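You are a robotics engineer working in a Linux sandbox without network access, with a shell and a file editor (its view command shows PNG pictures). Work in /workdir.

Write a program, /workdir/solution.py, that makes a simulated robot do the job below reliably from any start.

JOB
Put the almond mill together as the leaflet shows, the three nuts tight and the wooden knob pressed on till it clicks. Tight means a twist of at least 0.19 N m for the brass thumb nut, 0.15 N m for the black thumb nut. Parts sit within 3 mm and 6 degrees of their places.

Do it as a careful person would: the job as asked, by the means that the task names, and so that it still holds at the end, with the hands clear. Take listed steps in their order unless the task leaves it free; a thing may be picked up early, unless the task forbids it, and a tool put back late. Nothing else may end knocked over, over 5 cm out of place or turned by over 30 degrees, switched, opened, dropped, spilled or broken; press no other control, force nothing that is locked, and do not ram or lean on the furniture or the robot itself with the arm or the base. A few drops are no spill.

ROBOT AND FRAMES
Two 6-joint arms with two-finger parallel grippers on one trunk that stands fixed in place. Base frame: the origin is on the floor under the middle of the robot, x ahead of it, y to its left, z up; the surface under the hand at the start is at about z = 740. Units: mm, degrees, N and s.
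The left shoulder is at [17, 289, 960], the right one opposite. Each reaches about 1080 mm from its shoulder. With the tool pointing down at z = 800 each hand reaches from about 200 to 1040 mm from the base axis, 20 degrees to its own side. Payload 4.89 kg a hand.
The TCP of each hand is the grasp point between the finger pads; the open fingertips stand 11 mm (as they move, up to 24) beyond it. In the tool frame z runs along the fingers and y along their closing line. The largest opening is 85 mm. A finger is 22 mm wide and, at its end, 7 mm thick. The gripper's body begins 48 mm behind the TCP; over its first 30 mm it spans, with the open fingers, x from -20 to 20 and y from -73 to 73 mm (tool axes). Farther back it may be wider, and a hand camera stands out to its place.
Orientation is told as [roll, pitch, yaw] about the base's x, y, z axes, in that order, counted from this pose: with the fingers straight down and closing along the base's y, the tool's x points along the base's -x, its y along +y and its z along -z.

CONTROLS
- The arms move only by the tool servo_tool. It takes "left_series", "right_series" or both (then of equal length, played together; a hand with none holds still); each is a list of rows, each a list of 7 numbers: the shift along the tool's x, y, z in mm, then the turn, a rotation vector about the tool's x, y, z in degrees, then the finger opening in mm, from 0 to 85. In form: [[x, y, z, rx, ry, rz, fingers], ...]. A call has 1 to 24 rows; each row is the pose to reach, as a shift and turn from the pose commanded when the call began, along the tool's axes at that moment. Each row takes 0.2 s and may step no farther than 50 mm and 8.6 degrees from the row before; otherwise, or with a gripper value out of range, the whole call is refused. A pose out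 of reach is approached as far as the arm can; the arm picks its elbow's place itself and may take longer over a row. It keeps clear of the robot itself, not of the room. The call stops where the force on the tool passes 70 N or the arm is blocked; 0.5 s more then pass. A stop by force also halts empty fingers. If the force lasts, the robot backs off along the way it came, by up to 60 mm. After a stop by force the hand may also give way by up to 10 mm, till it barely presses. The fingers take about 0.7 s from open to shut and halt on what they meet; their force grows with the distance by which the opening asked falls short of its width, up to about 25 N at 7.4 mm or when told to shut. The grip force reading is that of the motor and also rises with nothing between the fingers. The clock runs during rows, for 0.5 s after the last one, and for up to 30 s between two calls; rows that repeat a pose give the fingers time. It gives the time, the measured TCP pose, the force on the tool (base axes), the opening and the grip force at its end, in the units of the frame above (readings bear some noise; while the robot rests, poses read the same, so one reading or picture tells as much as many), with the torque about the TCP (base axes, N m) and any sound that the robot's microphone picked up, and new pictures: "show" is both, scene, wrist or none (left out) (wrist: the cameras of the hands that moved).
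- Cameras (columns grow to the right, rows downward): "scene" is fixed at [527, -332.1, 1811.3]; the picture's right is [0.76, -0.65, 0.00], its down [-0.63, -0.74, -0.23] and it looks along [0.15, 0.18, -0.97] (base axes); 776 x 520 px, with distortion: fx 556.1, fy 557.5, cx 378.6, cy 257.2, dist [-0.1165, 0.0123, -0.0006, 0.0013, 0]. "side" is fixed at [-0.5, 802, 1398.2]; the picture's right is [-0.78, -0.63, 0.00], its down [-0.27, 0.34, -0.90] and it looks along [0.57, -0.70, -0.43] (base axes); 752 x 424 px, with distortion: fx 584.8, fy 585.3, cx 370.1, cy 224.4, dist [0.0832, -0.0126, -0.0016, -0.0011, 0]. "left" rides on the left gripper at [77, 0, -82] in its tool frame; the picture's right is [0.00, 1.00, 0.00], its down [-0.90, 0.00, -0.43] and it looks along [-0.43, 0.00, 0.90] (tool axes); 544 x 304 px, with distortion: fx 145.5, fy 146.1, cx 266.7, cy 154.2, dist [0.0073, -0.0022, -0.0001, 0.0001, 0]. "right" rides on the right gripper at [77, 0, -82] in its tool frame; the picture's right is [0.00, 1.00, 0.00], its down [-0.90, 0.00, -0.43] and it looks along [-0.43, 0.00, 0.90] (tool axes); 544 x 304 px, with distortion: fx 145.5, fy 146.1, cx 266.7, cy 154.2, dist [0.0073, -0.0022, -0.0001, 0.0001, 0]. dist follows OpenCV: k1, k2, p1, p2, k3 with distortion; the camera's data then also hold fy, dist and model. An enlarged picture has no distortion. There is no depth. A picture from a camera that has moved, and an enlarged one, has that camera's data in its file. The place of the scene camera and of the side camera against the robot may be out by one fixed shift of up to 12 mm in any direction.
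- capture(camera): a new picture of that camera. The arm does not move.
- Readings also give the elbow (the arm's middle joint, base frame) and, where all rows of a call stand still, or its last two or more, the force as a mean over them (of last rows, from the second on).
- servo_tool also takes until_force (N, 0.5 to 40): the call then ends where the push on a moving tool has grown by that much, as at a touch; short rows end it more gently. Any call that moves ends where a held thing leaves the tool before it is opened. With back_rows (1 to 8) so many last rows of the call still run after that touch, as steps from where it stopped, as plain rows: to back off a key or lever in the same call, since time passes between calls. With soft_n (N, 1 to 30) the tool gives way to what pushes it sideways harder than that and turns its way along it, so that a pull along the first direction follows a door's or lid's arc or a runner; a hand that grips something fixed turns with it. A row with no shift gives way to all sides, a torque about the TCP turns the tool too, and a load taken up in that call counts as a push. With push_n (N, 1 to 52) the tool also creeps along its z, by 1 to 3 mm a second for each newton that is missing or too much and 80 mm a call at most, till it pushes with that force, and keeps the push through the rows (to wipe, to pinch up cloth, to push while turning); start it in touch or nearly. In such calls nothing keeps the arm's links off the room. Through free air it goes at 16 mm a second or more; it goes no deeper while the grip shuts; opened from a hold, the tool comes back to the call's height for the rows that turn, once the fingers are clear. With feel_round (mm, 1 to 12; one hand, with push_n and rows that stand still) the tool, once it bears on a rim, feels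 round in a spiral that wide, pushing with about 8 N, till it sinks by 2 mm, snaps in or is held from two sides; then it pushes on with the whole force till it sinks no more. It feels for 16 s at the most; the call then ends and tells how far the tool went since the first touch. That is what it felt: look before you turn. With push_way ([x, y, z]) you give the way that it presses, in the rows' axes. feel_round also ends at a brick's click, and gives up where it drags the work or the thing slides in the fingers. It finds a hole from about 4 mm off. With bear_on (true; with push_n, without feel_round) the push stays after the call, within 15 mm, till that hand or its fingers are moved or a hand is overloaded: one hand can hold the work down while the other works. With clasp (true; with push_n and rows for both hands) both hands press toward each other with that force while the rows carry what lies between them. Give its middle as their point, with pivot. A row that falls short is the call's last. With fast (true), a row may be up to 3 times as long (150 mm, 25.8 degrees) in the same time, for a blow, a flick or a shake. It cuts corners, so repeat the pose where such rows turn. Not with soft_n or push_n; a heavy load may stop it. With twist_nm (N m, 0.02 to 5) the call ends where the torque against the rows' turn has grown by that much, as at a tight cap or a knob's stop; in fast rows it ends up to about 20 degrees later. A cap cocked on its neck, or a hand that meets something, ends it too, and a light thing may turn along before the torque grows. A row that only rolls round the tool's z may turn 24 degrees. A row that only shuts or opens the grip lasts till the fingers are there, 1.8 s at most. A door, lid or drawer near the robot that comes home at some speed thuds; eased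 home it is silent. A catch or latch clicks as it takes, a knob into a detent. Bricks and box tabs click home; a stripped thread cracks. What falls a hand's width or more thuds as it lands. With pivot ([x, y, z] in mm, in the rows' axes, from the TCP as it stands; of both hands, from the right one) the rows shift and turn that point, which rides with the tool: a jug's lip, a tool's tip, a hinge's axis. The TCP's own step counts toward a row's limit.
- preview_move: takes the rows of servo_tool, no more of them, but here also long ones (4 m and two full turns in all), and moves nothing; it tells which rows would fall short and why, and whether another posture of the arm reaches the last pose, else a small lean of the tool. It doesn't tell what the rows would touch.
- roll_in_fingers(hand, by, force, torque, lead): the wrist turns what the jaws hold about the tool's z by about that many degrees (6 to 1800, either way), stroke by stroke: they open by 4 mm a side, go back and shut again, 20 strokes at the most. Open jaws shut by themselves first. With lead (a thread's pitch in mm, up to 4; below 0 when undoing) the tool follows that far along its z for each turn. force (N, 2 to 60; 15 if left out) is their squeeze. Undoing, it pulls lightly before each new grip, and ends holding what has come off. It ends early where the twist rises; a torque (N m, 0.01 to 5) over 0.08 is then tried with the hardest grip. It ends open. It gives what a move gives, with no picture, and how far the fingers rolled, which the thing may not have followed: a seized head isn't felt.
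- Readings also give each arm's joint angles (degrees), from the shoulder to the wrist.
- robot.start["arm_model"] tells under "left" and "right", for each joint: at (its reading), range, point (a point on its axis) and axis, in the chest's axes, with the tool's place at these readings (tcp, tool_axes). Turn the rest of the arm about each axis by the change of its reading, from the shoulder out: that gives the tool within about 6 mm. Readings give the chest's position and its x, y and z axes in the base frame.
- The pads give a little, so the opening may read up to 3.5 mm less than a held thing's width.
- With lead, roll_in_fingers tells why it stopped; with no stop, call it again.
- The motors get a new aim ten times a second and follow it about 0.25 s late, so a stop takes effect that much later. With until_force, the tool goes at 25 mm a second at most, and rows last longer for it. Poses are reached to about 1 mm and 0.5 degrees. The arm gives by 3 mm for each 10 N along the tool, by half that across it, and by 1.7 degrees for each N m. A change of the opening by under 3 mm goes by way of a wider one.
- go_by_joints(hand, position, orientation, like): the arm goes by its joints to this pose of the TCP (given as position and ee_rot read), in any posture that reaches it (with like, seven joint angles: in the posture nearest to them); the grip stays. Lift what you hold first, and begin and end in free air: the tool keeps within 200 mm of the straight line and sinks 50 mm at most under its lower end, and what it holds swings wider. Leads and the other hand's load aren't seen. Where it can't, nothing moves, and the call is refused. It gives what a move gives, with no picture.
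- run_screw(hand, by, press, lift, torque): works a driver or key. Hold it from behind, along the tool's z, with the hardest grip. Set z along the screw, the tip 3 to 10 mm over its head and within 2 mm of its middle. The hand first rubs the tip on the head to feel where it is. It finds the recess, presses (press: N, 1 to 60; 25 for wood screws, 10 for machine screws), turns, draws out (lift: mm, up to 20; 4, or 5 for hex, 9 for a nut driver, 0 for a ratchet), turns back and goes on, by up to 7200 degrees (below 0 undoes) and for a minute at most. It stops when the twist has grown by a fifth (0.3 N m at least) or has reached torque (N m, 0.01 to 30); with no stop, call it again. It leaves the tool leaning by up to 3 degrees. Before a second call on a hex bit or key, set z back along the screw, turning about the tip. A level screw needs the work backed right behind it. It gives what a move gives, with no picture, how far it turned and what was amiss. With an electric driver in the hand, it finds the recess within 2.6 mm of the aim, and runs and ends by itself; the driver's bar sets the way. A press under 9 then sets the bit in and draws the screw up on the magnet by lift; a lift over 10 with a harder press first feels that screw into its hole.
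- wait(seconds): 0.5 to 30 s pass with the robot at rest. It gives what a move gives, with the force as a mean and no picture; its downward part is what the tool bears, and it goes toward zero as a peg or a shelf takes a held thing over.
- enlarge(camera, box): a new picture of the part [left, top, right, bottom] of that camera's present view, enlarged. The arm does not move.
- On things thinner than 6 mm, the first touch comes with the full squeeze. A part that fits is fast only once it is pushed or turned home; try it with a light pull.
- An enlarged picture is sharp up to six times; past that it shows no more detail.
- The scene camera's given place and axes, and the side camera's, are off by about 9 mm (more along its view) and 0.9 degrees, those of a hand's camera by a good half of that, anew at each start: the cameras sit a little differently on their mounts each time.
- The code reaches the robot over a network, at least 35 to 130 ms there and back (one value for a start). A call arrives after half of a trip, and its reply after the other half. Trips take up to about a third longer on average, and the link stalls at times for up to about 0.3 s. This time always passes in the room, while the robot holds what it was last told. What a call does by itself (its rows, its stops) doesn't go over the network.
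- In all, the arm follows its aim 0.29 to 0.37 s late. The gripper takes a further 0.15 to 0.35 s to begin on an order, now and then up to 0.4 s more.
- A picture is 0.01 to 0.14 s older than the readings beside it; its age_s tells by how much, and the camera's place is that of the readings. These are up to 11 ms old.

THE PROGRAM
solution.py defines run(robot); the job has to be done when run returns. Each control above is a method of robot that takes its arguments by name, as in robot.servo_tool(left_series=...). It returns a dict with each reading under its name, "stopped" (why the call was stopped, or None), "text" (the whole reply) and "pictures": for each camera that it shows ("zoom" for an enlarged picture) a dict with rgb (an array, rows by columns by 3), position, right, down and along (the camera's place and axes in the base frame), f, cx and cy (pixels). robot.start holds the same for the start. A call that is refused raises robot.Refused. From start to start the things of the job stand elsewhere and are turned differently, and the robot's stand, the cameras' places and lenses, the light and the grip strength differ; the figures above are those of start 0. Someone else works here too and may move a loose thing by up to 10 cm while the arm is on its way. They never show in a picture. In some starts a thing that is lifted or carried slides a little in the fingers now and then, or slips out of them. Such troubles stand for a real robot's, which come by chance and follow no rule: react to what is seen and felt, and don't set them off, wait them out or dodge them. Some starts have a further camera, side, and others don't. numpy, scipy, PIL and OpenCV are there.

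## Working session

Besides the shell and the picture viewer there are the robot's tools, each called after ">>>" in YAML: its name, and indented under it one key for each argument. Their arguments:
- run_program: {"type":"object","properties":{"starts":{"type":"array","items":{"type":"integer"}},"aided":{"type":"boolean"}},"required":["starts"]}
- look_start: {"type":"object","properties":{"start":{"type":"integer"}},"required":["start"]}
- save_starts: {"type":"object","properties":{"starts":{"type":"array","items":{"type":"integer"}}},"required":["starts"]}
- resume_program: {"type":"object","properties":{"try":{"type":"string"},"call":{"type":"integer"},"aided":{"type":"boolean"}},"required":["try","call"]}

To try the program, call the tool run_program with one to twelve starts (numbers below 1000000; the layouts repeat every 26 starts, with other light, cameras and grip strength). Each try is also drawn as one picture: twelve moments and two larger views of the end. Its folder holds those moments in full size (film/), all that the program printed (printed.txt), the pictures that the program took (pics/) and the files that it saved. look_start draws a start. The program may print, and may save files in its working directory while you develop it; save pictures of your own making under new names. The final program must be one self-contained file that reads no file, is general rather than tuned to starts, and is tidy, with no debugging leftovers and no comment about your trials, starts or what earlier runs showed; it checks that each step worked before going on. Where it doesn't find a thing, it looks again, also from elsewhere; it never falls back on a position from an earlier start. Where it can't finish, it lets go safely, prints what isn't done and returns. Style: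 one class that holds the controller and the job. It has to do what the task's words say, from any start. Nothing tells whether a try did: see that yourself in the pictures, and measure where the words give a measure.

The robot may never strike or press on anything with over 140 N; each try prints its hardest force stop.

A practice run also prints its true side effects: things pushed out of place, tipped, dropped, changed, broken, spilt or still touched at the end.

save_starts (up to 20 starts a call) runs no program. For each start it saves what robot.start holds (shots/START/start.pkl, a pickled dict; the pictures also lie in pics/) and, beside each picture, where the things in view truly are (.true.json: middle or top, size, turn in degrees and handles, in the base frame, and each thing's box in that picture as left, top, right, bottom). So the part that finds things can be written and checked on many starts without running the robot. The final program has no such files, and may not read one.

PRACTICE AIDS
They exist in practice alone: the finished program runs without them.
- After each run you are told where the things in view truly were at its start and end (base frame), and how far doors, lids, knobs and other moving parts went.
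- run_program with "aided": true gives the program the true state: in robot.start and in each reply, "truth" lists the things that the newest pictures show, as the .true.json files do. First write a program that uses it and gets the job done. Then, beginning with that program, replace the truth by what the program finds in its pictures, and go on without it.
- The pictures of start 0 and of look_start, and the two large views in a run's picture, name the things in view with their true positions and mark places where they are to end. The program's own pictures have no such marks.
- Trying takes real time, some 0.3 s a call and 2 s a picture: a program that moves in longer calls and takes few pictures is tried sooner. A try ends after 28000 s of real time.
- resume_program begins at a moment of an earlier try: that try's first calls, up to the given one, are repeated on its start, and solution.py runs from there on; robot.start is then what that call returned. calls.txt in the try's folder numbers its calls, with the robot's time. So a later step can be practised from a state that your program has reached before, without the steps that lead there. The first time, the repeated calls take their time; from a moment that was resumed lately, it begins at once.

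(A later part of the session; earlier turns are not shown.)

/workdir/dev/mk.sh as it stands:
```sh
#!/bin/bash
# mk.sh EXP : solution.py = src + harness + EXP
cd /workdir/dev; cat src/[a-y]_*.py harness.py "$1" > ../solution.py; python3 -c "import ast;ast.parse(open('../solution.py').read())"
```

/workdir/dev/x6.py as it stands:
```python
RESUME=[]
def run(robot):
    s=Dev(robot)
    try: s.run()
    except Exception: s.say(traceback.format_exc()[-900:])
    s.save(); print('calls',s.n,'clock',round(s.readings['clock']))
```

```bash
cd /workdir/dev; sed -n 401,766p src/g_job.py; cat /tmp/f.txt | tail -8
```

```text
        grips = [pointing((-22, 0, 20.8), around, sign * tilt) @ shift(z=8 - finger_tip(DRAWER_KNOB))
                 for tilt in (0, 15, 30, 45) for around, sign in ((0, 1), (180, -1))]
        hand, grip = cheapest(product(SIDES, grips), cost, "no way to reach the drawer's knob")
        self.park(self.other(hand))
        self.travel(hand, raised(drawer.pose @ grip, 45), 30)
        self.find_drawer(hand)
        self.close_on(hand, drawer, drawer.pose @ grip, 45 * UP, DRAWER_KNOB)
        self.tare(hand)
        home = self.body.pose @ DRAWER_SEAT
        self.press_home(hand, home, -home[:3, 0], 7.5)
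        self.let_go(hand, 45)
        self.settle(drawer, DRAWER_SEAT)
        if self.find_drawer(hand) > 1.8:
            raise Trouble("the flour drawer is not shut")

    def fit_drawer(self):
        drawer = self.left_on_mill(DRAWER, DRAWER_SEAT, 45, np.array([0.0, -1.0, 0.0]))
        if drawer:
            self.settle(drawer, inv(self.body.pose) @ drawer.pose)
        else:
            self.slide_drawer_in()
        self.shut_drawer()

    # ------------------------------------------------------------ the nuts

    def start_nut(self, hand, seat, entry, thread):
        """Slips the nut over its stud as far as the thread, and centres the open fingers round it."""
        nut, at = self.load[hand], self.body.pose @ seat
        self.line(hand, self.holding(hand, raised(at, entry + 6)))
        self.press_home(hand, raised(self.feel_past(hand, at, entry), thread))
        self.let_go(hand, 3)
        self.settle(nut, seat)
        self.aim(hand, self.nut_grip(nut, bearing(-self.tool(hand)[:3, 0]), thread))
        return nut

    def reach_round(self, hand, nut, height=0.0):
        """Brings the open fingers round a nut that is height mm up its stud."""
        grip = self.nut_grip(nut, self.posture(hand, [self.nut_grip(nut, 0)]).heading[0], height)
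        self.travel(hand, raised(grip, 45), nut.kind.width + 10)
        if self.touch(hand, grip, 6):
            raise Trouble(f"the fingers do not get round the {nut.kind.name}")

    @staticmethod
    def nut_grip(nut, yaw, height=0.0):
        return pointing(apply(nut.pose, [0, 0, height + nut.kind.floor + finger_tip(nut.kind.width)]), yaw)

    def tighten(self, hand, nut, torque):
        """Runs the nut down in long strokes of the wrist, then pulls it up to well over the torque."""
        width = nut.kind.width
        for _ in range(12):
            self.wind_back(hand)
            self.set_fingers(hand, width - 6)
            if abs(self.width(hand) - width) > 3:
                raise Trouble(f"the {nut.kind.name} is not between the fingers")
            feed = np.clip((self.tool(hand) - self.nut_grip(nut, 0))[2, 3], 0, PITCH * STROKE / 360)
            tight = self.roll(hand, STROKE, feed, twist_nm=0.08)["stopped"] and self.pull_up(hand, torque)
            self.set_fingers(hand, width + 8)
            if tight:
                return
        raise Trouble(f"the {nut.kind.name} does not get tight")

    def wind_back(self, hand):
        self.roll(hand, self.posture(hand, [self.tool(hand)]).roll[0] - STROKE / 2)

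    def pull_up(self, hand, torque):
        """Twists a seated nut harder, and tells whether it has taken more than the torque."""
        reply = self.call("roll_in_fingers", hand=hand, by=200, torque=torque + 0.08, lead=PITCH)
        self.opening[hand] = self.width(hand)
        if "torque asked" in (reply["stopped"] or ""):
            return True
        # A weak grip slips on the knurl short of that margin: a slow stroke shows what the nut does bear.
        self.wind_back(hand)
        self.set_fingers(hand, 0)
        return bool(self.roll(hand, 70, step=3, twist_nm=torque + 0.025)["stopped"])

    def nut_on_stud(self, kind, seat):
        """A nut that is on its stud already, with how far up; else None and 0."""
        nut = self.left_on_mill(kind, seat, 10)
        height = nut and (inv(self.body.pose @ seat) @ nut.pose)[2, 3]
        if not nut or height > 8.5:
            return None, 0.0
        self.settle(nut, seat)
        return nut, max(height, 0.0)

    def fit_brass_nut(self, post):
        seat = shift(post, 0, 152)
        nut, height = self.nut_on_stud(BRASS_NUT, seat)
        if nut:
            turning = self.lowering_cost(nut, 40)
            hand = cheapest(SIDES, lambda h: turning(h, self.nut_grip(nut, 0), shift()) - SIDES[h] * nut.pose[1, 3] / 1000,
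                            "no hand reaches the brass thumb nut")
            self.park(self.other(hand))
            self.reach_round(hand, nut, height)
        else:
            hand, seat = self.bring(BRASS_NUT, seat, 36, upright=True)
            nut = self.start_nut(hand, seat, 11, 6)
        self.tighten(hand, nut, BRASS_TORQUE)
        self.line(hand, raised(self.tool(hand), 45))
        self.find_mill(hand)
        self.check_seated(hand, nut)

    # ------------------------------------------------------------ crank, black nut and knob

    @staticmethod
    def drooping(at, turn, droop):
        """A level crank's pose turned about the spindle and tipped over the collar's rim."""
        return at @ spin(turn) @ pose((14, 0, 0), pitch=droop) @ shift(-14)

    def plan_steadying(self, at, play=3):
        """The best way to hold the far end of the crank at this pose while the other hand turns the black nut."""
        def cost(choice):
            hand, grip = choice
            turner, hub = self.other(hand), apply(at, [0, 0, 38])
            ends = [at, *(self.drooping(at, turn, CRANK_DROOP) for turn in (play, -play))]
            stroke = [end @ grip @ shift(z=-d) for end in ends for d in (0, 25, 50)]
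            own = crowding(self.gaps(hand, stroke, 36, ignore=[t for t in self.things if t.kind is CRANK]))
            if own == np.inf:
                return own
            heading = self.posture(turner, [pointing(hub, 0)]).heading[0]
            sweep = [pointing(hub + h * UP, heading + a) for a in span(160, 20) for h in (0, 30)]
            return own + crowding(self.gaps(turner, sweep, 38, ignore=self.mill(), beside=stroke[0])) + 3 * (1 + grip[2, 2])

        grips = [pointing((74, 0, 3.7), around, sign * tilt) @ shift(z=12 - finger_tip(CRANK.width))
                 for tilt in (55, 65, 75) for around, sign in ((0, -1), (180, 1))]
        return min((Rec(cost=cost(c), hand=c[0], grip=c[1]) for c in product(SIDES, grips)), key=lambda p: p.cost)

    def swing_crank(self):
        """Turns the loose crank by its hub, without passing a brass nut, to where a hand can get at its far end."""
        def turn_cost(turn):
            return self.plan_steadying(crank.pose @ spin(turn), 6).cost + abs(turn) / 60

        def grip_cost(choice):
            hand, tool = choice
            stroke = [raised(tool, h) @ spin(-k * turn) for k in (0, 0.5, 1) for h in (0, 45)]
            return crowding(self.gaps(hand, stroke, 34, ignore=[crank])) + length((tool - self.tool(hand))[:3, 3]) / 400

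        crank = self.built(CRANK)
        angle = bearing(crank.seat[:3, 0])
        turn = cheapest(np.copysign(np.arange(45, 140, 10), angle) - angle, turn_cost, "no hand could steady the crank")
        tools = [crank.pose @ pointing((0, 0, 2.5 + finger_tip(CRANK.width)), around) for around in (0, 180)]
        hand, tool = cheapest(product(SIDES, tools), grip_cost, "no way to reach the crank's hub")
        self.park(self.other(hand))
        self.travel(hand, raised(tool, 45), 34)
        self.close_on(hand, crank, tool, 45 * UP, CRANK.width)
        self.roll(hand, -turn, step=8, twist_nm=0.4)
        self.let_go(hand, 70)
        self.set_crank(angle + turn)
        self.find_crank(hand, 30)
        self.park(hand)

    def fit_crank(self):
        square_end = self.built(SPINDLE).seat @ shift(z=123.5)
        seats = sorted((square_end @ spin(a) for a in range(0, 360, 90)),
                       key=lambda s: abs(wrap(bearing(s[:3, 0]) - ROOMY_BEARING)))
        self.placing = [(CRANK.form, seat) for seat in seats]
        if among(CRANK, self.missing()):
            hand, crank = self.look_over(apply(self.body.pose @ square_end, [0, 0, 40])), make_thing(CRANK, shift())
            self.settle(crank, seats[0])
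            self.things.append(crank)
            try:
                self.find_crank(hand, 190)
                return
            except Trouble:
                self.things.pop()
        seat = next((s for s in seats if self.plan_steadying(self.body.pose @ s, 6).cost < np.inf), seats[0])
        hand, _ = self.lower_onto(CRANK, seat, 20, [19, 6.8], turns=(10, -10, 20, -20, 30, -30))
        self.find_crank(hand, 20)

    def set_crank(self, angle):
        self.settle(self.built(CRANK), pose((0, 0, self.built(CRANK).seat[2, 3]), angle))
        for knob in (t for t in self.mill() if t.kind is KNOB):
            self.settle(knob, self.built(CRANK).seat @ KNOB_ON_CRANK)

    def find_crank(self, hand, turn):
        """Looks at how the crank is turned, and returns its pose as it droops and leans with the spindle."""
        crank = self.built(CRANK)
        drooping = partial(self.drooping, crank.pose)
        view = self.look(hand, np.vstack([apply(drooping(a, 0), CRANK.form.skin) for a in span(turn, 30)]), 12)
        shifts = level_shifts(2.4, 0.8)
        droops = [0, 1.5] if any(t.kind is BLACK_NUT for t in self.mill()) else np.arange(0, CRANK_DROOP + 4, 2)
        at, _ = max((search(view, self.edges(view, crank, drooping(around, np.mean(droops))),
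                            [drooping(*x) for x in lattice(around + span(10, 1), droops)], shifts, 0.8)
                     for around in span(turn - 10, 20)), key=lambda pair: pair[1])
        fit = match(view, self.edges(view, crank, at), [at @ pose(pitch=a, yaw=b) for a, b in lattice(span(2, 1), span(1, 1))],
                    lattice(span(1.8, 0.6), span(1.8, 0.6), span(0.6, 0.6)), 0.6, in_space, [1, 1, 0.5, 1, 2, 2])
        self.say("  crank", untwist(inv(crank.pose) @ fit.pose), round(fit.support, 2), fit.count, self.true_off(crank, fit.pose))  # DEV
        if fit.support < 0.45:
            self.stage = crank.stage
            raise Trouble("the crank is not on the spindle")
        self.set_crank(bearing((inv(self.body.pose) @ fit.pose)[:3, 0]))
        return fit.pose

    def steady_crank(self, helper, grip, drooping):
        """Takes hold of the crank's far end and lifts it level."""
        crank, tool = self.built(CRANK), drooping @ grip
        self.travel(helper, tool @ shift(z=-50), 36)
        crank.pose = drooping
        self.close_on(helper, crank, tool, -50 * tool[:3, 2], CRANK.width)
        self.line(helper, self.holding(helper, self.body.pose @ crank.seat), 3)

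    def fit_black_nut(self):
        """One hand holds the crank level, so that the spindle cannot turn, while the other screws the nut on."""
        seat = shift(z=180.4)
        nut, height = self.nut_on_stud(BLACK_NUT, seat)
        if self.plan_steadying(self.built(CRANK).pose).cost == np.inf:
            self.swing_crank()
        steady = self.plan_steadying(self.built(CRANK).pose)
        if steady.cost == np.inf:
            raise Trouble("no hand could steady the crank")
        hand, helper = self.other(steady.hand), steady.hand
        if nut:
            self.park(helper)
            self.travel(hand, self.nut_grip(nut, 0, 70), 40)
            self.steady_crank(helper, steady.grip, self.find_crank(hand, 20))
            self.reach_round(hand, nut, height)
        else:
            nut = self.loose(BLACK_NUT)
            goals = [self.body.pose @ seat @ spin(a) for a in range(0, 360, 15)]
            seat = inv(self.body.pose) @ self.fetch(nut, goals, self.lowering_cost(nut, 37, upright=True), [hand]).goal
            self.hold_over(hand, seat, 70)
            self.steady_crank(helper, steady.grip, self.find_crank(hand, 20))
            self.hold_over(hand, seat, 37)
            self.start_nut(hand, seat, 12.2, 7.3)
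        self.tighten(hand, nut, BLACK_TORQUE)
        self.line(hand, raised(self.tool(hand), 45))
        self.let_go(helper, 0)
        self.line(helper, self.tool(helper) @ shift(z=-50))
        self.park(helper)
        self.find_mill(hand)
        self.check_seated(hand, nut)

    def turn_crank(self):
        """Turns the crank, by the black nut, to where the leaflet shows it."""
        nut = self.built(BLACK_NUT)
        hand = self.look_over(nut.pose[:3, 3])
        for _ in range(4):
            self.find_crank(hand, 30)
            turn = wrap(CRANK_BEARING - bearing(self.built(CRANK).seat[:3, 0]))
            if abs(turn) < 3:
                return
            turn = np.clip(turn, -140, 140)
            self.reach_round(hand, nut)
            self.set_fingers(hand, nut.kind.width - 6)
            stuck = self.roll(hand, -turn, twist_nm=0.1)["stopped"]
            self.set_fingers(hand, nut.kind.width + 10)
            self.line(hand, raised(self.tool(hand), 70))
            if stuck:
                break
            self.set_crank(bearing(self.built(CRANK).seat[:3, 0]) + turn)
        raise Trouble("the crank does not turn to its place")

    def fit_knob(self):
        seat = self.built(CRANK).seat @ KNOB_ON_CRANK
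        knob, self.heard = self.left_on_mill(KNOB, seat, 17), ""
        if knob is None:
            hand, seat = self.bring(KNOB, seat, 42)
            knob, at = self.load[hand], self.body.pose @ seat
            at[:3, 3] = (self.find_crank(hand, 20) @ KNOB_ON_CRANK)[:3, 3]
            self.line(hand, self.holding(hand, raised(at, 23)))
            at = self.feel_past(hand, at, 16.6)
            self.advance(hand, at, 6)
            for _ in range(7):
                if self.heard or self.probe(hand, -2 * UP) > 13:
                    break
            self.let_go(hand, 60)
        self.settle(knob, self.built(CRANK).seat @ KNOB_ON_CRANK)
        if not self.heard:
            self.thumb_home(knob)
        hand = self.look_over(apply(knob.pose, KNOB.form.middle))
        self.find_crank(hand, 20)
        self.check_seated(hand, knob)

    def thumb_home(self, knob):
        """Presses on the knob's top with the shut fingers."""
        hand = self.look_over(apply(knob.pose, KNOB.form.middle))
        top = apply(knob.pose, [0, 0, KNOB.form.hi[2] + finger_tip(0)])
        tool = pointing(top, self.posture(hand, [pointing(top, 0)]).heading[0])
        self.travel(hand, raised(tool, 30), 0)
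        self.touch(hand, raised(tool, -12), 22, 2)
        self.line(hand, raised(tool, 30))

    # ------------------------------------------------------------ the whole job

    def steps(self):
        """The leaflet's steps in their order."""
        def cone():
            self.stack(CONE, self.built(SPINDLE).seat @ shift(z=19.2), 124, [104, 18],
                       turns=[sign * angle for angle in range(5, 45, 5) for sign in (1, -1)])

        return [
            ("finding the parts", lambda: None),
            ("the drawer", self.fit_drawer),
            ("the lower bush", lambda: self.stack(BUSH, shift(z=47.5), 8, [7.3])),
            ("the spindle", lambda: self.stack(SPINDLE, pose((0, 0, 49.5), ROOMY_BEARING), 15, [14])),
            ("the cone", cone),
            ("the ring", lambda: self.stack(RING, shift(z=55.5), 137, [5])),
            ("the hopper", lambda: self.stack(HOPPER, shift(z=77.5), 115, [7.5])),
            ("the bridge", lambda: self.stack(BRIDGE, shift(z=144), 49, [18])),
            ("the first brass nut", lambda: self.fit_brass_nut(POST)),
            ("the second brass nut", lambda: self.fit_brass_nut(-POST)),
            ("the upper bush", lambda: self.stack(BUSH, shift(z=144), 49, [28.3, 7.3])),
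            ("the red collar", lambda: self.stack(COLLAR, shift(z=161), 32, [11.3])),
            ("the crank", self.fit_crank),
            ("the black nut", self.fit_black_nut),
            ("turning the crank", self.turn_crank),
            ("the knob", self.fit_knob),
            ("turning the crank back", self.turn_crank),
        ]

    def back_out(self, hand):
        """Takes a hand out of the work the way it came. It lets go of what is part of the mill or sticks there."""
        thing = self.load[hand]
        if thing and thing.seat is not None:
            self.let_go(hand, 0)
        elif not thing and self.width(hand) > self.opening[hand] + 1:
            self.set_fingers(hand, min(self.width(hand) + 8, FULL_OPENING))
        while self.exits[hand]:
            goal = shift(*self.exits[hand].pop(0) - self.tool(hand)[:3, 3]) @ self.tool(hand)
            if length((goal - self.tool(hand))[:3, 3]) > 3 and self.touch(hand, goal, 10, 20) and self.load[hand]:
                self.let_go(hand, 60)
                self.exits[hand] = []

    def withdraw(self):
        """Backs both hands out of the work, sets down what they hold and parks them."""
        for hand in sorted(SIDES, key=lambda h: -self.tool(h)[2, 3]):
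            self.back_out(hand)
        for hand in sorted(SIDES, key=lambda h: bool(self.load[h])):
            if self.load[hand]:
                self.put_back(hand)
            self.park(hand)

    def leave(self):
        """Ends with empty hands, clear of the work."""
        for _ in range(3):
            try:
                return self.withdraw()
            except (Trouble, self.robot.Refused) as trouble:
                print(f"While leaving: {trouble}")
                for hand in SIDES:
                    if self.load[hand]:
                        self.touch(hand, raised(self.tool(hand), self.table_height() - self.tool(hand)[2, 3]), 3)
                        self.let_go(hand, 60)

    def run(self):
        steps = self.steps()
        troubles, unsure = [0] * len(steps), self.body is None
        while self.stage < len(steps) and max(troubles) < ATTEMPTS:
            stage = self.stage
            try:
                if unsure:
                    self.withdraw()
                    self.survey()
                unsure = False
                steps[stage][1]()
                self.say("done", steps[stage][0], self.n, round(self.readings["clock"]))  # DEV
                self.stage, self.placing = stage + 1, []
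            except (Trouble, self.robot.Refused) as trouble:
                print(f"Trouble with {steps[stage][0]}: {trouble}")
                self.say("  at", self.n, self.where())  # DEV
                troubles[stage] += 1
                unsure = True
            if self.stop_here():  # DEV
                return  # DEV
        self.leave()
        undone = [name for name, _ in steps[self.stage:]]
        print("Not done: " + ", ".join(undone) if undone else "The mill is put together.")
The mill is put together.
calls 354 clock 485
84s draw:l0 cone:l0 body:r0 draw:r0 draw:r0 bush:l0 spin:l0 cone:l45 ring:l45 hopp:r30 brid:r15 nut:r15 nut:l0 nut:r30 nut:r0 bush:l0 coll:r0 cran:r0 nut:r0 cran:l67 knob:r15 [2, 2, 4, 2, 1, 1, 2, 1, 1, 0, 2, 1, 1, 1]
== 0
survey ['mill body'] []
The mill is put together.
calls 332 clock 431
73s hopp:r0 draw:r0 draw:r15 bush:l0 spin:l0 cone:l45 ring:l45 hopp:r30 brid:r0 nut:r0 nut:r30 nut:l0 bush:l0 coll:r0 cran:r0 nut:r0 nut:l0 cran:r67 knob:r0 [1, 3, 3, 1, 1, 1, 1, 1, 1, 1, 0, 1, 0, 0]
```

```bash
cd /workdir/dev; cat harness.py; sleep 100; cat /tmp/f.txt | tail -12
```

```text
# ================================================================ DEV
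import sys, pickle, os, time, glob, traceback, json
np.set_printoptions(suppress=True, precision=2, linewidth=170)
KINDS = {k.name: k for k in (BODY, DRAWER, BUSH, SPINDLE, CONE, RING, HOPPER, BRIDGE, BRASS_NUT, COLLAR, CRANK, BLACK_NUT, KNOB, BLOCK, LEAFLET)}
def truth_pose(t):
    k = KINDS[t['name']]; at = pose([*t['centre'][:2], t['foot_top_z'][0]], t['yaw'])
    if k is DRAWER: at = at @ spin(90) @ shift(-28.5)
    if k is CRANK: at = at @ shift(-38.1)
    return at
class Pk(pickle.Pickler):
    def persistent_id(s, o):
        return o.name if isinstance(o, Rec) and getattr(o, 'name', None) in KINDS and hasattr(o, 'creases') else None
class Up(pickle.Unpickler):
    def persistent_load(s, n): return KINDS[n]
_refine = refine
DBG = Rec(n=0, job=None)
def overlay(view, edges, at, name, note=''):
    im = view.rgb[..., ::-1].astype(np.uint8).copy()
    if len(edges.points):
        for q in edge_pixels(view, edges, at)[0]: cv2.circle(im, tuple(np.int32(np.clip(q * 16, -1e6, 1e6))), 9, (0, 0, 255), -1, cv2.LINE_AA, 4)
    cv2.putText(im, note, (2, 12), 0, .42, (255, 255, 0)); os.makedirs('fit', exist_ok=True); cv2.imwrite(f'fit/{name}.jpg', im)
_match = match
def report(view, edges, f):
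    if DBG.job is not None and not getattr(DBG, 'quiet', False):
        DBG.n += 1; who = '/'.join(x.name for x in traceback.extract_stack()[-4:-2])
        note = f'{DBG.job.n}.{DBG.n} {who} sup {f.support:.2f} n {f.count}'
        overlay(view, edges, f.pose, f'{DBG.job.n:03d}_{DBG.n}', note); DBG.job.log('  fit', note, f.x, '->', f.pose[:3, 3], round(bearing(f.pose[:3, 0]), 1))
    return f
def refine(view, edges, *a, **k):
    return report(view, edges, _refine(view, edges, *a, **k))
def match(view, edges, *a):
    DBG.quiet = True; f = _match(view, edges, *a); DBG.quiet = False
    return report(view, edges, f)
class Dev(MillJob):
    def __init__(s, robot):
        DBG.job = s; s.logf = open('log.txt', 'w'); os.makedirs('ck', exist_ok=True)
        if 'arm_model' in robot.start and robot.start.get('clock', 0) == 0:
            MillJob.__init__(s, robot); s.n = 0; s.resumed = False
        else:
            cands = []
            for t, c in RESUME:
                st = Up(open(f'/workdir/runs/{t}/ck/{c}.pkl', 'rb')).load()
                cands.append((abs(st['readings']['clock'] - robot.start.get('clock', st['readings']['clock'])) + sum(length(np.subtract(st['readings'][h + '_position'], robot.start.get(h + '_position', st['readings'][h + '_position']))) for h in SIDES), len(cands), st))
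            s.foreign = []; s.hints = []; s.__dict__.update(min(cands)[2]); [t.__dict__.setdefault('tried', []) for t in s.things]; [t.__dict__.setdefault('rough', t.sighted is not None) for t in s.things]; s.robot = robot; s.resumed = True; s.readings.update(robot.start)
    def log(s, *a):
        print(*a, file=s.logf, flush=True)
    def say(s, *a):
        if not str(a[0]).startswith(globals().get('QUIET', ('done', '  seen', '  crank', '  drawer', '  caught'))): print(*a)
        s.log(*a)
    def save(s):
        st = {k: v for k, v in s.__dict__.items() if k not in ('robot', 'logf')}; st['readings'] = {k: v for k, v in s.readings.items() if k != 'pictures'}
        Pk(open(f'ck/{s.n}.pkl', 'wb')).dump(st)
    def call(s, control, **a):
        s.save(); r = MillJob.call(s, control, **a); s.n += 1; DBG.n = 0
        who = '/'.join(f.name for f in traceback.extract_stack()[:-1] if f.name not in ('play', 'line', '<module>', 'run', 'call', '_run_module_as_main', '_run_code', 'look_at'))[-60:]
        hs = [h for h in SIDES if h + '_series' in a or a.get('hand') == h]
        o = {k: v for k, v in a.items() if not k.endswith('series') and k not in ('box', 'hand', 'camera')}
        txt = [l for l in r['text'].split('\n') if not l.startswith(('left', 'right', 'clock', 'chest', 'hardest press', 'picture', 'truth'))] if hs or control == 'wait' else ''
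        s.last = (f"{s.n} t{s.readings['clock']:.0f} {who} {control if control != 'servo_tool' else ''} {o or ''} " + ' '.join(
            f"{h[0].upper()} {r[h + '_position']} {r[h + '_ee_rot']} F{r[h + '_contact_force']} T{r[h + '_wrist_torque']} w{r[h + '_width']}" for h in hs) + f" {r['stopped'] or ''} {' | '.join(txt)[:400]}")
        s.log(s.last); return r
    def seed(s):
        s.things = [make_thing(KINDS[t['name']], truth_pose(t)) for t in s.readings['truth'] if t['name'] in KINDS]
        s.body = [t for t in s.things if t.kind is BODY][0]; s.body.margin = 0.7; s.body.seat = shift()
    def true_off(s, thing, at):
        c = [t for t in s.readings.get('truth') or [] if t['name'] == thing.kind.name]
        if not c: return ''
        t = min(c, key=lambda t: length((truth_pose(t) - at)[:3, 3])); d = (truth_pose(t) - at)[:3, 3]
        return f"T{d} yaw {wrap(bearing(truth_pose(t)[:3, 0]) - bearing(at[:3, 0]), thing.kind.turns or 1):.0f} tilt {t['tilt']}"
    def true_hold(s, hand): return s.true_off(s.load[hand], s.load[hand].pose)
    wh = []
    def where(s): s.wh = s.wh + [s.stage]; return '/'.join(f.name for f in traceback.extract_tb(sys.exc_info()[2])[1:])
    def stop_here(s):
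        s.save(); return s.stage >= globals().get('STOP', 99) or s.wh.count(s.stage) >= globals().get('MOST', 3)
    def first(s, kind):
        return [t for t in s.things if t.kind is kind and t.seat is None][0]
    def show(s, *kinds):
        for t in s.readings.get('truth') or []:
            if any(t['name'] == k.name for k in kinds):
                rel = inv(s.body.pose) @ truth_pose(t); s.say('   T', t['name'], rel[:3, 3], 'yaw', round(bearing(rel[:3, 0])), 'tilt', t['tilt'])
calls 354 clock 485
84s draw:l0 cone:l0 body:r0 draw:r0 draw:r0 bush:l0 spin:l0 cone:l45 ring:l45 hopp:r30 brid:r15 nut:r15 nut:l0 nut:r30 nut:r0 bush:l0 coll:r0 cran:r0 nut:r0 cran:l67 knob:r15 [2, 2, 4, 2, 1, 1, 2, 1, 1, 0, 2, 1, 1, 1]
== 0
survey ['mill body'] []
The mill is put together.
calls 332 clock 431
73s hopp:r0 draw:r0 draw:r15 bush:l0 spin:l0 cone:l45 ring:l45 hopp:r30 brid:r0 nut:r0 nut:r30 nut:l0 bush:l0 coll:r0 cran:r0 nut:r0 nut:l0 cran:r67 knob:r0 [1, 3, 3, 1, 1, 1, 1, 1, 1, 1, 0, 1, 0, 0]
== 7
survey ['mill body'] []
The mill is put together.
calls 337 clock 453
92s draw:l0 draw:l15 bush:r0 spin:l15 cone:l45 ring:l45 hopp:r30 brid:r0 nut:r0 nut:r0 bush:r60 bush:r30 coll:r0 cran:r30 cran:r0 nut:l0 nut:r0 cran:l67 knob:r0 [1, 3, 2, 3, 0, 4, 2, 1, 2, 1, 2, 2, 3, 2]
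```

```bash
cd /workdir/dev; pkill -f fake.py; rm -rf src_v9; cp -r src src_v9; ./mk.sh x6.py
```

```text
(no output)
```

>>> run_program:
  starts: [50,51,208,209,210,212,213,215]
  aided: false

```text
start 50: the program ran to its end; ended at 1188 s after 717 calls; force stops 0; side effects: none; picture: runs/036_start50/film.png
truly, at the start (base frame, mm): mill body middle [507.0, -136.0, 821.0], turned -89.0 degrees; flour drawer middle [377.0, 38.0, 760.0], turned -31.0 degrees; bronze bush middle [633.0, 128.0, 748.0], turned -43.0 degrees; mill spindle middle [731.0, -11.0, 816.0], turned -92.0 degrees; grinding cone middle [526.0, 202.0, 751.0], turned -128.0 degrees; grinding ring middle [638.0, 48.0, 755.0], turned -65.0 degrees; mill hopper middle [700.0, -335.0, 766.0], turned -59.0 degrees; mill bridge middle [746.0, -495.0, 744.0], turned -140.0 degrees; bronze bush middle [726.0, -130.0, 748.0], turned -127.0 degrees; red collar middle [610.0, -324.0, 746.0], turned 83.0 degrees; mill crank middle [522.0, -350.0, 752.0], turned -97.0 degrees; brass thumb nut middle [432.0, -333.0, 747.0], turned -167.0 degrees; brass thumb nut middle [637.0, -483.0, 747.0], turned -13.0 degrees; black thumb nut middle [631.0, -136.0, 749.0], turned -101.0 degrees; wooden knob middle [356.0, -389.0, 759.0], turned 75.0 degrees; parts block middle [733.0, 39.0, 750.0], turned -92.0 degrees
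truly, at the end (base frame, mm): mill body middle [508.0, -136.0, 821.0], turned -89.0 degrees; flour drawer middle [490.0, -137.0, 768.0], turned -89.0 degrees; bronze bush middle [506.0, -137.0, 892.0], turned -72.0 degrees; mill spindle middle [506.0, -137.0, 861.0], turned -41.0 degrees; grinding cone middle [507.0, -136.0, 820.0], turned -37.0 degrees; grinding ring middle [507.0, -137.0, 811.0], turned 177.0 degrees; mill hopper middle [508.0, -137.0, 844.0], turned 2.0 degrees; mill bridge middle [507.0, -136.0, 888.0], turned -89.0 degrees; bronze bush middle [507.0, -136.0, 796.0], turned -170.0 degrees; red collar middle [506.0, -137.0, 907.0], turned 126.0 degrees; mill crank middle [485.0, -169.0, 925.0], turned -124.0 degrees; brass thumb nut middle [509.0, -198.0, 899.0], turned -153.0 degrees; brass thumb nut middle [506.0, -74.0, 899.0], turned 16.0 degrees; black thumb nut middle [506.0, -138.0, 931.0], turned -98.0 degrees; wooden knob middle [356.0, -389.0, 759.0], turned 75.0 degrees; tall thumb nut middle [737.0, 388.0, 754.0], turned -90.0 degrees
survey ['mill body', 'wooden knob'] []
  slid brass thumb nut 322 [-1.92  0.02  0.56 -0.01  3.35 -0.  ] 0.94
  left on mill wooden knob [ 0.56  0.14 -0.01  0.43  0.39 -0.04] 0.18 147 0.7720588235294118
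Trouble with the knob: no wooden knob is in sight
  at 605 fit_knob/bring/loose/search_for
survey ['wooden knob'] []
  left on mill wooden knob [-1.6  -0.2  -0.01  0.83 -0.23 -0.02] 0.19 181 0.9283216783216783
Trouble with the knob: no wooden knob is in sight
  at 661 fit_knob/bring/loose/search_for
survey ['wooden knob'] []
  left on mill wooden knob [-1.76 -0.15  0.02  0.45  0.05 -0.  ] 0.14 181 0.9612676056338029
Trouble with the knob: no wooden knob is in sight
  at 717 fit_knob/bring/loose/search_for
calls 717 clock 1188

start 51: the program ran to its end; ended at 551 s after 299 calls; force stops 0; side effects: ml spindle is still touched; picture: runs/036_start51/film.png
truly, at the start (base frame, mm): mill body middle [679.0, 30.0, 821.0], turned 89.0 degrees; flour drawer middle [543.0, 10.0, 760.0], turned 161.0 degrees; bronze bush middle [791.0, 108.0, 751.0], turned -125.0 degrees; mill spindle middle [792.0, 156.0, 816.0], turned -96.0 degrees; grinding cone middle [678.0, 322.0, 751.0], turned -99.0 degrees; grinding ring middle [679.0, 185.0, 755.0], turned 68.0 degrees; mill hopper middle [754.0, -351.0, 766.0], turned 171.0 degrees; mill bridge middle [754.0, -170.0, 744.0], turned 90.0 degrees; bronze bush middle [568.0, 125.0, 748.0], turned 18.0 degrees; red collar middle [618.0, -185.0, 746.0], turned -160.0 degrees; mill crank middle [504.0, -291.0, 752.0], turned 142.0 degrees; brass thumb nut middle [624.0, -300.0, 747.0], turned -45.0 degrees; brass thumb nut middle [615.0, -460.0, 747.0], turned 30.0 degrees; black thumb nut middle [434.0, 161.0, 749.0], turned 141.0 degrees; wooden knob middle [891.0, -403.0, 759.0], turned -134.0 degrees; parts block middle [797.0, 206.0, 750.0], turned -96.0 degrees
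truly, at the end (base frame, mm): mill body middle [679.0, 30.0, 821.0], turned 89.0 degrees; flour drawer middle [695.0, 30.0, 768.0], turned 89.0 degrees; bronze bush middle [679.0, 30.0, 796.0], turned -7.0 degrees; mill spindle middle [677.0, 33.0, 881.0], turned -125.0 degrees; grinding cone middle [678.0, 322.0, 751.0], turned -99.0 degrees; grinding ring middle [679.0, 185.0, 755.0], turned 68.0 degrees; mill hopper middle [754.0, -351.0, 766.0], turned 171.0 degrees; mill bridge middle [754.0, -170.0, 744.0], turned 90.0 degrees; bronze bush middle [568.0, 125.0, 748.0], turned 18.0 degrees; red collar middle [618.0, -185.0, 746.0], turned -160.0 degrees; mill crank middle [504.0, -291.0, 752.0], turned 142.0 degrees; brass thumb nut middle [624.0, -300.0, 747.0], turned -45.0 degrees; brass thumb nut middle [615.0, -460.0, 747.0], turned 30.0 degrees; black thumb nut middle [434.0, 161.0, 749.0], turned 141.0 degrees; wooden knob middle [891.0, -403.0, 759.0], turned -134.0 degrees; parts block middle [797.0, 206.0, 750.0], turned -96.0 degrees
survey ['mill body'] []
Trouble with the spindle: the mill spindle does not reach its seat
  at 144 <lambda>/stack/lower_onto/press_home
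survey [] []
  slid mill spindle 171 [ -6.38   0.02   8.99   0.04 -12.35   0.02] 0.6
Trouble with the spindle: the mill spindle left the fingers
  at 172 <lambda>/stack/lower_onto/bring/fetch/take/lift/touch/line/play/check_load
survey [] []
  slid mill spindle 190 [ 2.81 -0.04  5.01  0.1  -4.22  0.02] 0.77
  slid mill spindle 202 [-0.33 -0.05 -2.01 -0.03  2.62 -0.02] 0.77
Trouble with the spindle: the mill spindle does not go on
  at 299 <lambda>/stack/lower_onto/feel_past
calls 299 clock 551

start 208: the program ran to its end; ended at 1103 s after 608 calls; force stops 0; side effects: none; picture: runs/036_start208/film.png
truly, at the start (base frame, mm): mill body middle [743.0, -94.0, 821.0], turned -24.0 degrees; flour drawer middle [464.0, -58.0, 760.0], turned 51.0 degrees; bronze bush middle [797.0, 253.0, 748.0], turned 73.0 degrees; mill spindle middle [729.0, 117.0, 816.0], turned -83.0 degrees; grinding cone middle [613.0, 177.0, 751.0], turned -108.0 degrees; grinding ring middle [577.0, 51.0, 755.0], turned 11.0 degrees; mill hopper middle [715.0, -263.0, 766.0], turned 157.0 degrees; mill bridge middle [871.0, -443.0, 744.0], turned -18.0 degrees; bronze bush middle [863.0, 212.0, 748.0], turned 158.0 degrees; red collar middle [616.0, -474.0, 746.0], turned -64.0 degrees; mill crank middle [591.0, -291.0, 752.0], turned -138.0 degrees; brass thumb nut middle [663.0, -571.0, 747.0], turned 122.0 degrees; brass thumb nut middle [572.0, -65.0, 747.0], turned 179.0 degrees; black thumb nut middle [540.0, -379.0, 749.0], turned -25.0 degrees; wooden knob middle [677.0, -424.0, 759.0], turned 151.0 degrees; parts block middle [723.0, 167.0, 750.0], turned -83.0 degrees
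truly, at the end (base frame, mm): mill body middle [744.0, -94.0, 821.0], turned -24.0 degrees; flour drawer middle [736.0, -110.0, 768.0], turned -24.0 degrees; bronze bush middle [744.0, -96.0, 892.0], turned 51.0 degrees; mill spindle middle [744.0, -95.0, 861.0], turned 24.0 degrees; grinding cone middle [744.0, -94.0, 820.0], turned -67.0 degrees; grinding ring middle [743.0, -95.0, 811.0], turned 3.0 degrees; mill hopper middle [744.0, -95.0, 844.0], turned 102.0 degrees; mill bridge middle [744.0, -95.0, 888.0], turned -24.0 degrees; bronze bush middle [743.0, -94.0, 797.0], turned 122.0 degrees; red collar middle [744.0, -96.0, 907.0], turned -27.0 degrees; mill crank middle [764.0, -129.0, 925.0], turned -59.0 degrees; brass thumb nut middle [687.0, -70.0, 899.0], turned 170.0 degrees; brass thumb nut middle [800.0, -119.0, 899.0], turned 150.0 degrees; black thumb nut middle [745.0, -97.0, 931.0], turned 4.0 degrees; wooden knob middle [784.0, -162.0, 939.0], turned 165.0 degrees
survey ['mill body'] []
The mill is put together.
calls 608 clock 1103

start 209: the program ran to its end; ended at 917 s after 445 calls; force stops 0; side effects: none; picture: runs/036_start209/film.png
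truly, at the start (base frame, mm): mill body middle [655.0, -170.0, 821.0], turned -90.0 degrees; flour drawer middle [511.0, -51.0, 760.0], turned 120.0 degrees; bronze bush middle [690.0, 179.0, 748.0], turned -34.0 degrees; mill spindle middle [669.0, 1.0, 816.0], turned -115.0 degrees; grinding cone middle [787.0, 73.0, 751.0], turned -175.0 degrees; grinding ring middle [412.0, 72.0, 755.0], turned -133.0 degrees; mill hopper middle [659.0, -320.0, 766.0], turned -76.0 degrees; mill bridge middle [474.0, -350.0, 744.0], turned 49.0 degrees; bronze bush middle [769.0, -194.0, 748.0], turned 82.0 degrees; red collar middle [590.0, -557.0, 746.0], turned -4.0 degrees; mill crank middle [532.0, -201.0, 752.0], turned 38.0 degrees; brass thumb nut middle [739.0, -386.0, 747.0], turned 20.0 degrees; brass thumb nut middle [651.0, -505.0, 747.0], turned 97.0 degrees; black thumb nut middle [561.0, 87.0, 749.0], turned 130.0 degrees; wooden knob middle [753.0, -540.0, 759.0], turned 87.0 degrees; parts block middle [690.0, 46.0, 750.0], turned -115.0 degrees
truly, at the end (base frame, mm): mill body middle [655.0, -170.0, 821.0], turned -90.0 degrees; flour drawer middle [638.0, -170.0, 768.0], turned -90.0 degrees; bronze bush middle [690.0, 179.0, 748.0], turned -34.0 degrees; mill spindle middle [655.0, -170.0, 861.0], turned -127.0 degrees; grinding cone middle [655.0, -170.0, 820.0], turned 145.0 degrees; grinding ring middle [655.0, -170.0, 811.0], turned 47.0 degrees; mill hopper middle [430.0, 49.0, 766.0], turned -45.0 degrees; mill bridge middle [474.0, -350.0, 744.0], turned 49.0 degrees; bronze bush middle [655.0, -170.0, 796.0], turned 112.0 degrees; red collar middle [590.0, -557.0, 746.0], turned -4.0 degrees; mill crank middle [380.0, -125.0, 752.0],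 turned 60.0 degrees; brass thumb nut middle [739.0, -386.0, 747.0], turned 20.0 degrees; brass thumb nut middle [651.0, -505.0, 747.0], turned 97.0 degrees; black thumb nut middle [561.0, 87.0, 749.0], turned 130.0 degrees; wooden knob middle [753.0, -540.0, 759.0], turned 87.0 degrees; parts block middle [690.0, 46.0, 750.0], turned -115.0 degrees
survey ['mill body'] []
  slid flour drawer 58 [ 1.01 -0.01 -1.5   0.05  3.08 -0.05] 0.78
Trouble with the hopper: the mill hopper left the fingers
  at 207 <lambda>/stack/lower_onto/bring/hold_over/travel/play/check_load
survey [] []
  slid mill hopper 231 [-0.01  0.05  8.8   0.02  0.38  0.  ] 0.82
  slid mill hopper 263 [-0.46  0.1  36.2  -0.04 -0.29 -0.  ] 0.93
Trouble with the hopper: no way to take the mill hopper
  at 314 <lambda>/stack/lower_onto/bring/fetch
survey ['mill hopper'] [(array([433.,  65.]), array([23., 31., 46.]))]
  left on mill mill hopper [  1.56   1.77 120.01  -0.28   0.23  -0.  ] 0.54 37 1.0576923076923077
Trouble with the hopper: no way to take the mill hopper
  at 445 <lambda>/stack/lower_onto/bring/fetch
calls 445 clock 918

start 210: the program ran to its end; ended at 1139 s after 632 calls; force stops 0; side effects: none; picture: runs/036_start210/film.png
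truly, at the start (base frame, mm): mill body middle [726.0, -153.0, 821.0], turned -89.0 degrees; flour drawer middle [647.0, -5.0, 760.0], turned 89.0 degrees; bronze bush middle [559.0, -44.0, 748.0], turned -113.0 degrees; mill spindle middle [819.0, 18.0, 816.0], turned -90.0 degrees; grinding cone middle [622.0, 89.0, 751.0], turned -78.0 degrees; grinding ring middle [717.0, 154.0, 755.0], turned 120.0 degrees; mill hopper middle [988.0, -463.0, 766.0], turned 94.0 degrees; mill bridge middle [607.0, -549.0, 744.0], turned 88.0 degrees; bronze bush middle [898.0, 140.0, 748.0], turned 144.0 degrees; red collar middle [741.0, -433.0, 746.0], turned -16.0 degrees; mill crank middle [595.0, -341.0, 752.0], turned -32.0 degrees; brass thumb nut middle [604.0, -144.0, 747.0], turned -109.0 degrees; brass thumb nut middle [780.0, -600.0, 747.0], turned 29.0 degrees; black thumb nut middle [613.0, 138.0, 749.0], turned -175.0 degrees; wooden knob middle [755.0, -342.0, 759.0], turned -49.0 degrees; parts block middle [818.0, 68.0, 750.0], turned -90.0 degrees
truly, at the end (base frame, mm): mill body middle [727.0, -153.0, 821.0], turned -89.0 degrees; flour drawer middle [709.0, -154.0, 768.0], turned -89.0 degrees; bronze bush middle [726.0, -154.0, 796.0], turned -100.0 degrees; mill spindle middle [726.0, -154.0, 861.0], turned -40.0 degrees; grinding cone middle [727.0, -154.0, 820.0], turned -40.0 degrees; grinding ring middle [726.0, -153.0, 811.0], turned 107.0 degrees; mill hopper middle [726.0, -153.0, 844.0], turned 151.0 degrees; mill bridge middle [727.0, -153.0, 888.0], turned 91.0 degrees; bronze bush middle [726.0, -154.0, 892.0], turned 166.0 degrees; red collar middle [726.0, -154.0, 907.0], turned 19.0 degrees; mill crank middle [705.0, -186.0, 925.0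], turned -124.0 degrees; brass thumb nut middle [728.0, -215.0, 899.0], turned -154.0 degrees; brass thumb nut middle [725.0, -91.0, 899.0], turned 65.0 degrees; black thumb nut middle [726.0, -154.0, 931.0], turned 154.0 degrees; wooden knob middle [684.0, -218.0, 941.0], turned -39.0 degrees
survey ['mill body'] []
Trouble with the drawer: the fingers did not get hold of the brass thumb nut
  at 40 fit_drawer/slide_drawer_in/take_drawer/fetch/set_aside/take/close_on
survey [] []
  slid flour drawer 57 [-3.09 -0.06  2.93  0.02 -4.94 -0.2 ] 0.62
  slid flour drawer 62 [ 1.83 -0.14 -2.99  0.03  5.62 -0.35] 0.79
The mill is put together.
calls 632 clock 1139

start 212: the program ran to its end; ended at 1126 s after 572 calls; force stops 0; side effects: none; picture: runs/036_start212/film.png
truly, at the start (base frame, mm): mill body middle [676.0, -135.0, 821.0], turned -44.0 degrees; flour drawer middle [405.0, -19.0, 760.0], turned 133.0 degrees; bronze bush middle [584.0, 123.0, 748.0], turned -138.0 degrees; mill spindle middle [702.0, 44.0, 816.0], turned -109.0 degrees; grinding cone middle [652.0, 288.0, 751.0], turned -104.0 degrees; grinding ring middle [559.0, 218.0, 755.0], turned 7.0 degrees; mill hopper middle [470.0, -196.0, 766.0], turned 71.0 degrees; mill bridge middle [917.0, -321.0, 744.0], turned -10.0 degrees; bronze bush middle [503.0, -61.0, 748.0], turned 172.0 degrees; red collar middle [701.0, -285.0, 746.0], turned 141.0 degrees; mill crank middle [475.0, -386.0, 752.0], turned -71.0 degrees; brass thumb nut middle [577.0, -322.0, 747.0], turned 115.0 degrees; brass thumb nut middle [633.0, -454.0, 747.0], turned 132.0 degrees; black thumb nut middle [425.0, 80.0, 749.0], turned -64.0 degrees; wooden knob middle [732.0, -383.0, 759.0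], turned 178.0 degrees; parts block middle [718.0, 91.0, 750.0], turned -109.0 degrees
truly, at the end (base frame, mm): mill body middle [676.0, -135.0, 821.0], turned -44.0 degrees; flour drawer middle [664.0, -148.0, 768.0], turned -44.0 degrees; bronze bush middle [676.0, -136.0, 892.0], turned -138.0 degrees; mill spindle middle [676.0, -135.0, 861.0], turned 4.0 degrees; grinding cone middle [676.0, -134.0, 820.0], turned -86.0 degrees; grinding ring middle [676.0, -135.0, 811.0], turned -127.0 degrees; mill hopper middle [676.0, -136.0, 844.0], turned 27.0 degrees; mill bridge middle [676.0, -135.0, 888.0], turned -44.0 degrees; bronze bush middle [676.0, -134.0, 796.0], turned 153.0 degrees; red collar middle [676.0, -136.0, 907.0], turned 154.0 degrees; mill crank middle [683.0, -174.0, 925.0], turned -79.0 degrees; brass thumb nut middle [720.0, -178.0, 899.0], turned 114.0 degrees; brass thumb nut middle [631.0, -92.0, 899.0], turned 133.0 degrees; black thumb nut middle [676.0, -136.0, 931.0], turned -73.0 degrees; wooden knob middle [690.0, -211.0, 940.0], turned -172.0 degrees
survey ['mill body'] []
Trouble with the drawer: the flour drawer left the fingers
  at 39 fit_drawer/slide_drawer_in/take_drawer/fetch/take/lift/line/play/check_load
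survey [] []
The mill is put together.
calls 572 clock 1126

start 213: the program ran to its end; ended at 1183 s after 647 calls; force stops 0; side effects: none; picture: runs/036_start213/film.png
truly, at the start (base frame, mm): mill body middle [764.0, -206.0, 821.0], turned -92.0 degrees; flour drawer middle [605.0, -173.0, 760.0], turned 91.0 degrees; bronze bush middle [944.0, 125.0, 748.0], turned -21.0 degrees; mill spindle middle [921.0, 55.0, 816.0], turned -70.0 degrees; grinding cone middle [708.0, 175.0, 751.0], turned 174.0 degrees; grinding ring middle [797.0, -8.0, 755.0], turned -88.0 degrees; mill hopper middle [730.0, -532.0, 766.0], turned -43.0 degrees; mill bridge middle [946.0, -472.0, 744.0], turned -88.0 degrees; bronze bush middle [699.0, -82.0, 748.0], turned 116.0 degrees; red collar middle [928.0, -122.0, 746.0], turned 115.0 degrees; mill crank middle [603.0, -60.0, 752.0], turned -170.0 degrees; brass thumb nut middle [726.0, -341.0, 747.0], turned 133.0 degrees; brass thumb nut middle [669.0, -351.0, 747.0], turned -137.0 degrees; black thumb nut middle [717.0, 4.0, 749.0], turned 157.0 degrees; wooden knob middle [912.0, -335.0, 759.0], turned 142.0 degrees
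truly, at the end (base frame, mm): mill body middle [764.0, -206.0, 821.0], turned -92.0 degrees; flour drawer middle [747.0, -206.0, 768.0], turned -92.0 degrees; bronze bush middle [763.0, -208.0, 892.0], turned -77.0 degrees; mill spindle middle [764.0, -207.0, 862.0], turned 47.0 degrees; grinding cone middle [765.0, -206.0, 820.0], turned -132.0 degrees; grinding ring middle [765.0, -207.0, 811.0], turned -91.0 degrees; mill hopper middle [765.0, -207.0, 844.0], turned 30.0 degrees; mill bridge middle [764.0, -207.0, 888.0], turned -92.0 degrees; bronze bush middle [765.0, -206.0, 796.0], turned 103.0 degrees; red collar middle [763.0, -208.0, 907.0], turned 73.0 degrees; mill crank middle [740.0, -239.0, 924.0], turned -126.0 degrees; brass thumb nut middle [762.0, -268.0, 899.0], turned 140.0 degrees; brass thumb nut middle [766.0, -144.0, 899.0], turned -130.0 degrees; black thumb nut middle [762.0, -209.0, 931.0], turned 109.0 degrees; wooden knob middle [717.0, -271.0, 939.0], turned 152.0 degrees
survey ['mill body'] []
Trouble with the drawer: the flour drawer met something
  at 70 fit_drawer/shut_drawer/press_home/advance
survey ['flour drawer'] []
  left on mill flour drawer [-12.    -0.39   0.02   0.15   0.5    0.2 ] 0.79 169 0.4
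Trouble with the drawer: the fingers did not get hold of the flour drawer
  at 92 fit_drawer/shut_drawer/close_on
survey ['flour drawer'] []
  left on mill flour drawer [-10.96  -0.5    0.04   0.17   0.76   0.14] 0.82 169 0.4
The mill is put together.
calls 647 clock 1183

start 215: the program ran to its end; ended at 1209 s after 625 calls; force stops 0; side effects: none; picture: runs/036_start215/film.png
truly, at the start (base frame, mm): mill body middle [755.0, -120.0, 821.0], turned -90.0 degrees; flour drawer middle [620.0, 33.0, 760.0], turned 147.0 degrees; bronze bush middle [787.0, 28.0, 748.0], turned -12.0 degrees; mill spindle middle [856.0, 56.0, 816.0], turned -87.0 degrees; grinding cone middle [848.0, 261.0, 751.0], turned 175.0 degrees; grinding ring middle [750.0, 108.0, 755.0], turned 128.0 degrees; mill hopper middle [845.0, -304.0, 766.0], turned -36.0 degrees; mill bridge middle [617.0, -240.0, 744.0], turned -88.0 degrees; bronze bush middle [847.0, -125.0, 748.0], turned -32.0 degrees; red collar middle [622.0, -437.0, 746.0], turned -139.0 degrees; mill crank middle [724.0, -516.0, 752.0], turned 4.0 degrees; brass thumb nut middle [680.0, -252.0, 747.0], turned -84.0 degrees; brass thumb nut middle [735.0, -360.0, 747.0], turned -48.0 degrees; black thumb nut middle [735.0, 258.0, 749.0], turned 60.0 degrees; wooden knob middle [544.0, -184.0, 759.0], turned 82.0 degrees; parts block middle [853.0, 106.0, 750.0], turned -87.0 degrees
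truly, at the end (base frame, mm): mill body middle [755.0, -120.0, 821.0], turned -90.0 degrees; flour drawer middle [738.0, -119.0, 768.0], turned -90.0 degrees; bronze bush middle [755.0, -120.0, 892.0], turned -44.0 degrees; mill spindle middle [755.0, -120.0, 861.0], turned -42.0 degrees; grinding cone middle [756.0, -119.0, 820.0], turned -128.0 degrees; grinding ring middle [755.0, -120.0, 811.0], turned 113.0 degrees; mill hopper middle [754.0, -120.0, 844.0], turned 24.0 degrees; mill bridge middle [756.0, -119.0, 888.0], turned -90.0 degrees; bronze bush middle [756.0, -119.0, 796.0], turned 1.0 degrees; red collar middle [755.0, -120.0, 907.0], turned -104.0 degrees; mill crank middle [733.0, -151.0, 925.0], turned -125.0 degrees; brass thumb nut middle [755.0, -182.0, 899.0], turned -76.0 degrees; brass thumb nut middle [755.0, -58.0, 899.0], turned -38.0 degrees; black thumb nut middle [755.0, -120.0, 931.0], turned 1.0 degrees; wooden knob middle [711.0, -183.0, 940.0], turned 75.0 degrees
survey ['mill body'] [(array([1100., -338.]), array([40.,  6., 46.]))]
Trouble with the cone: no clear way for the left arm
  at 128 cone/stack/lower_onto/bring/fetch/take/travel
survey [] [(array([1086., -337.]), array([40.,  6., 46.]))]
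  slid mill crank 456 [-5.88 -0.17  8.86  0.18 -0.41  0.17] 0.67
The mill is put together.
calls 625 clock 1209
```

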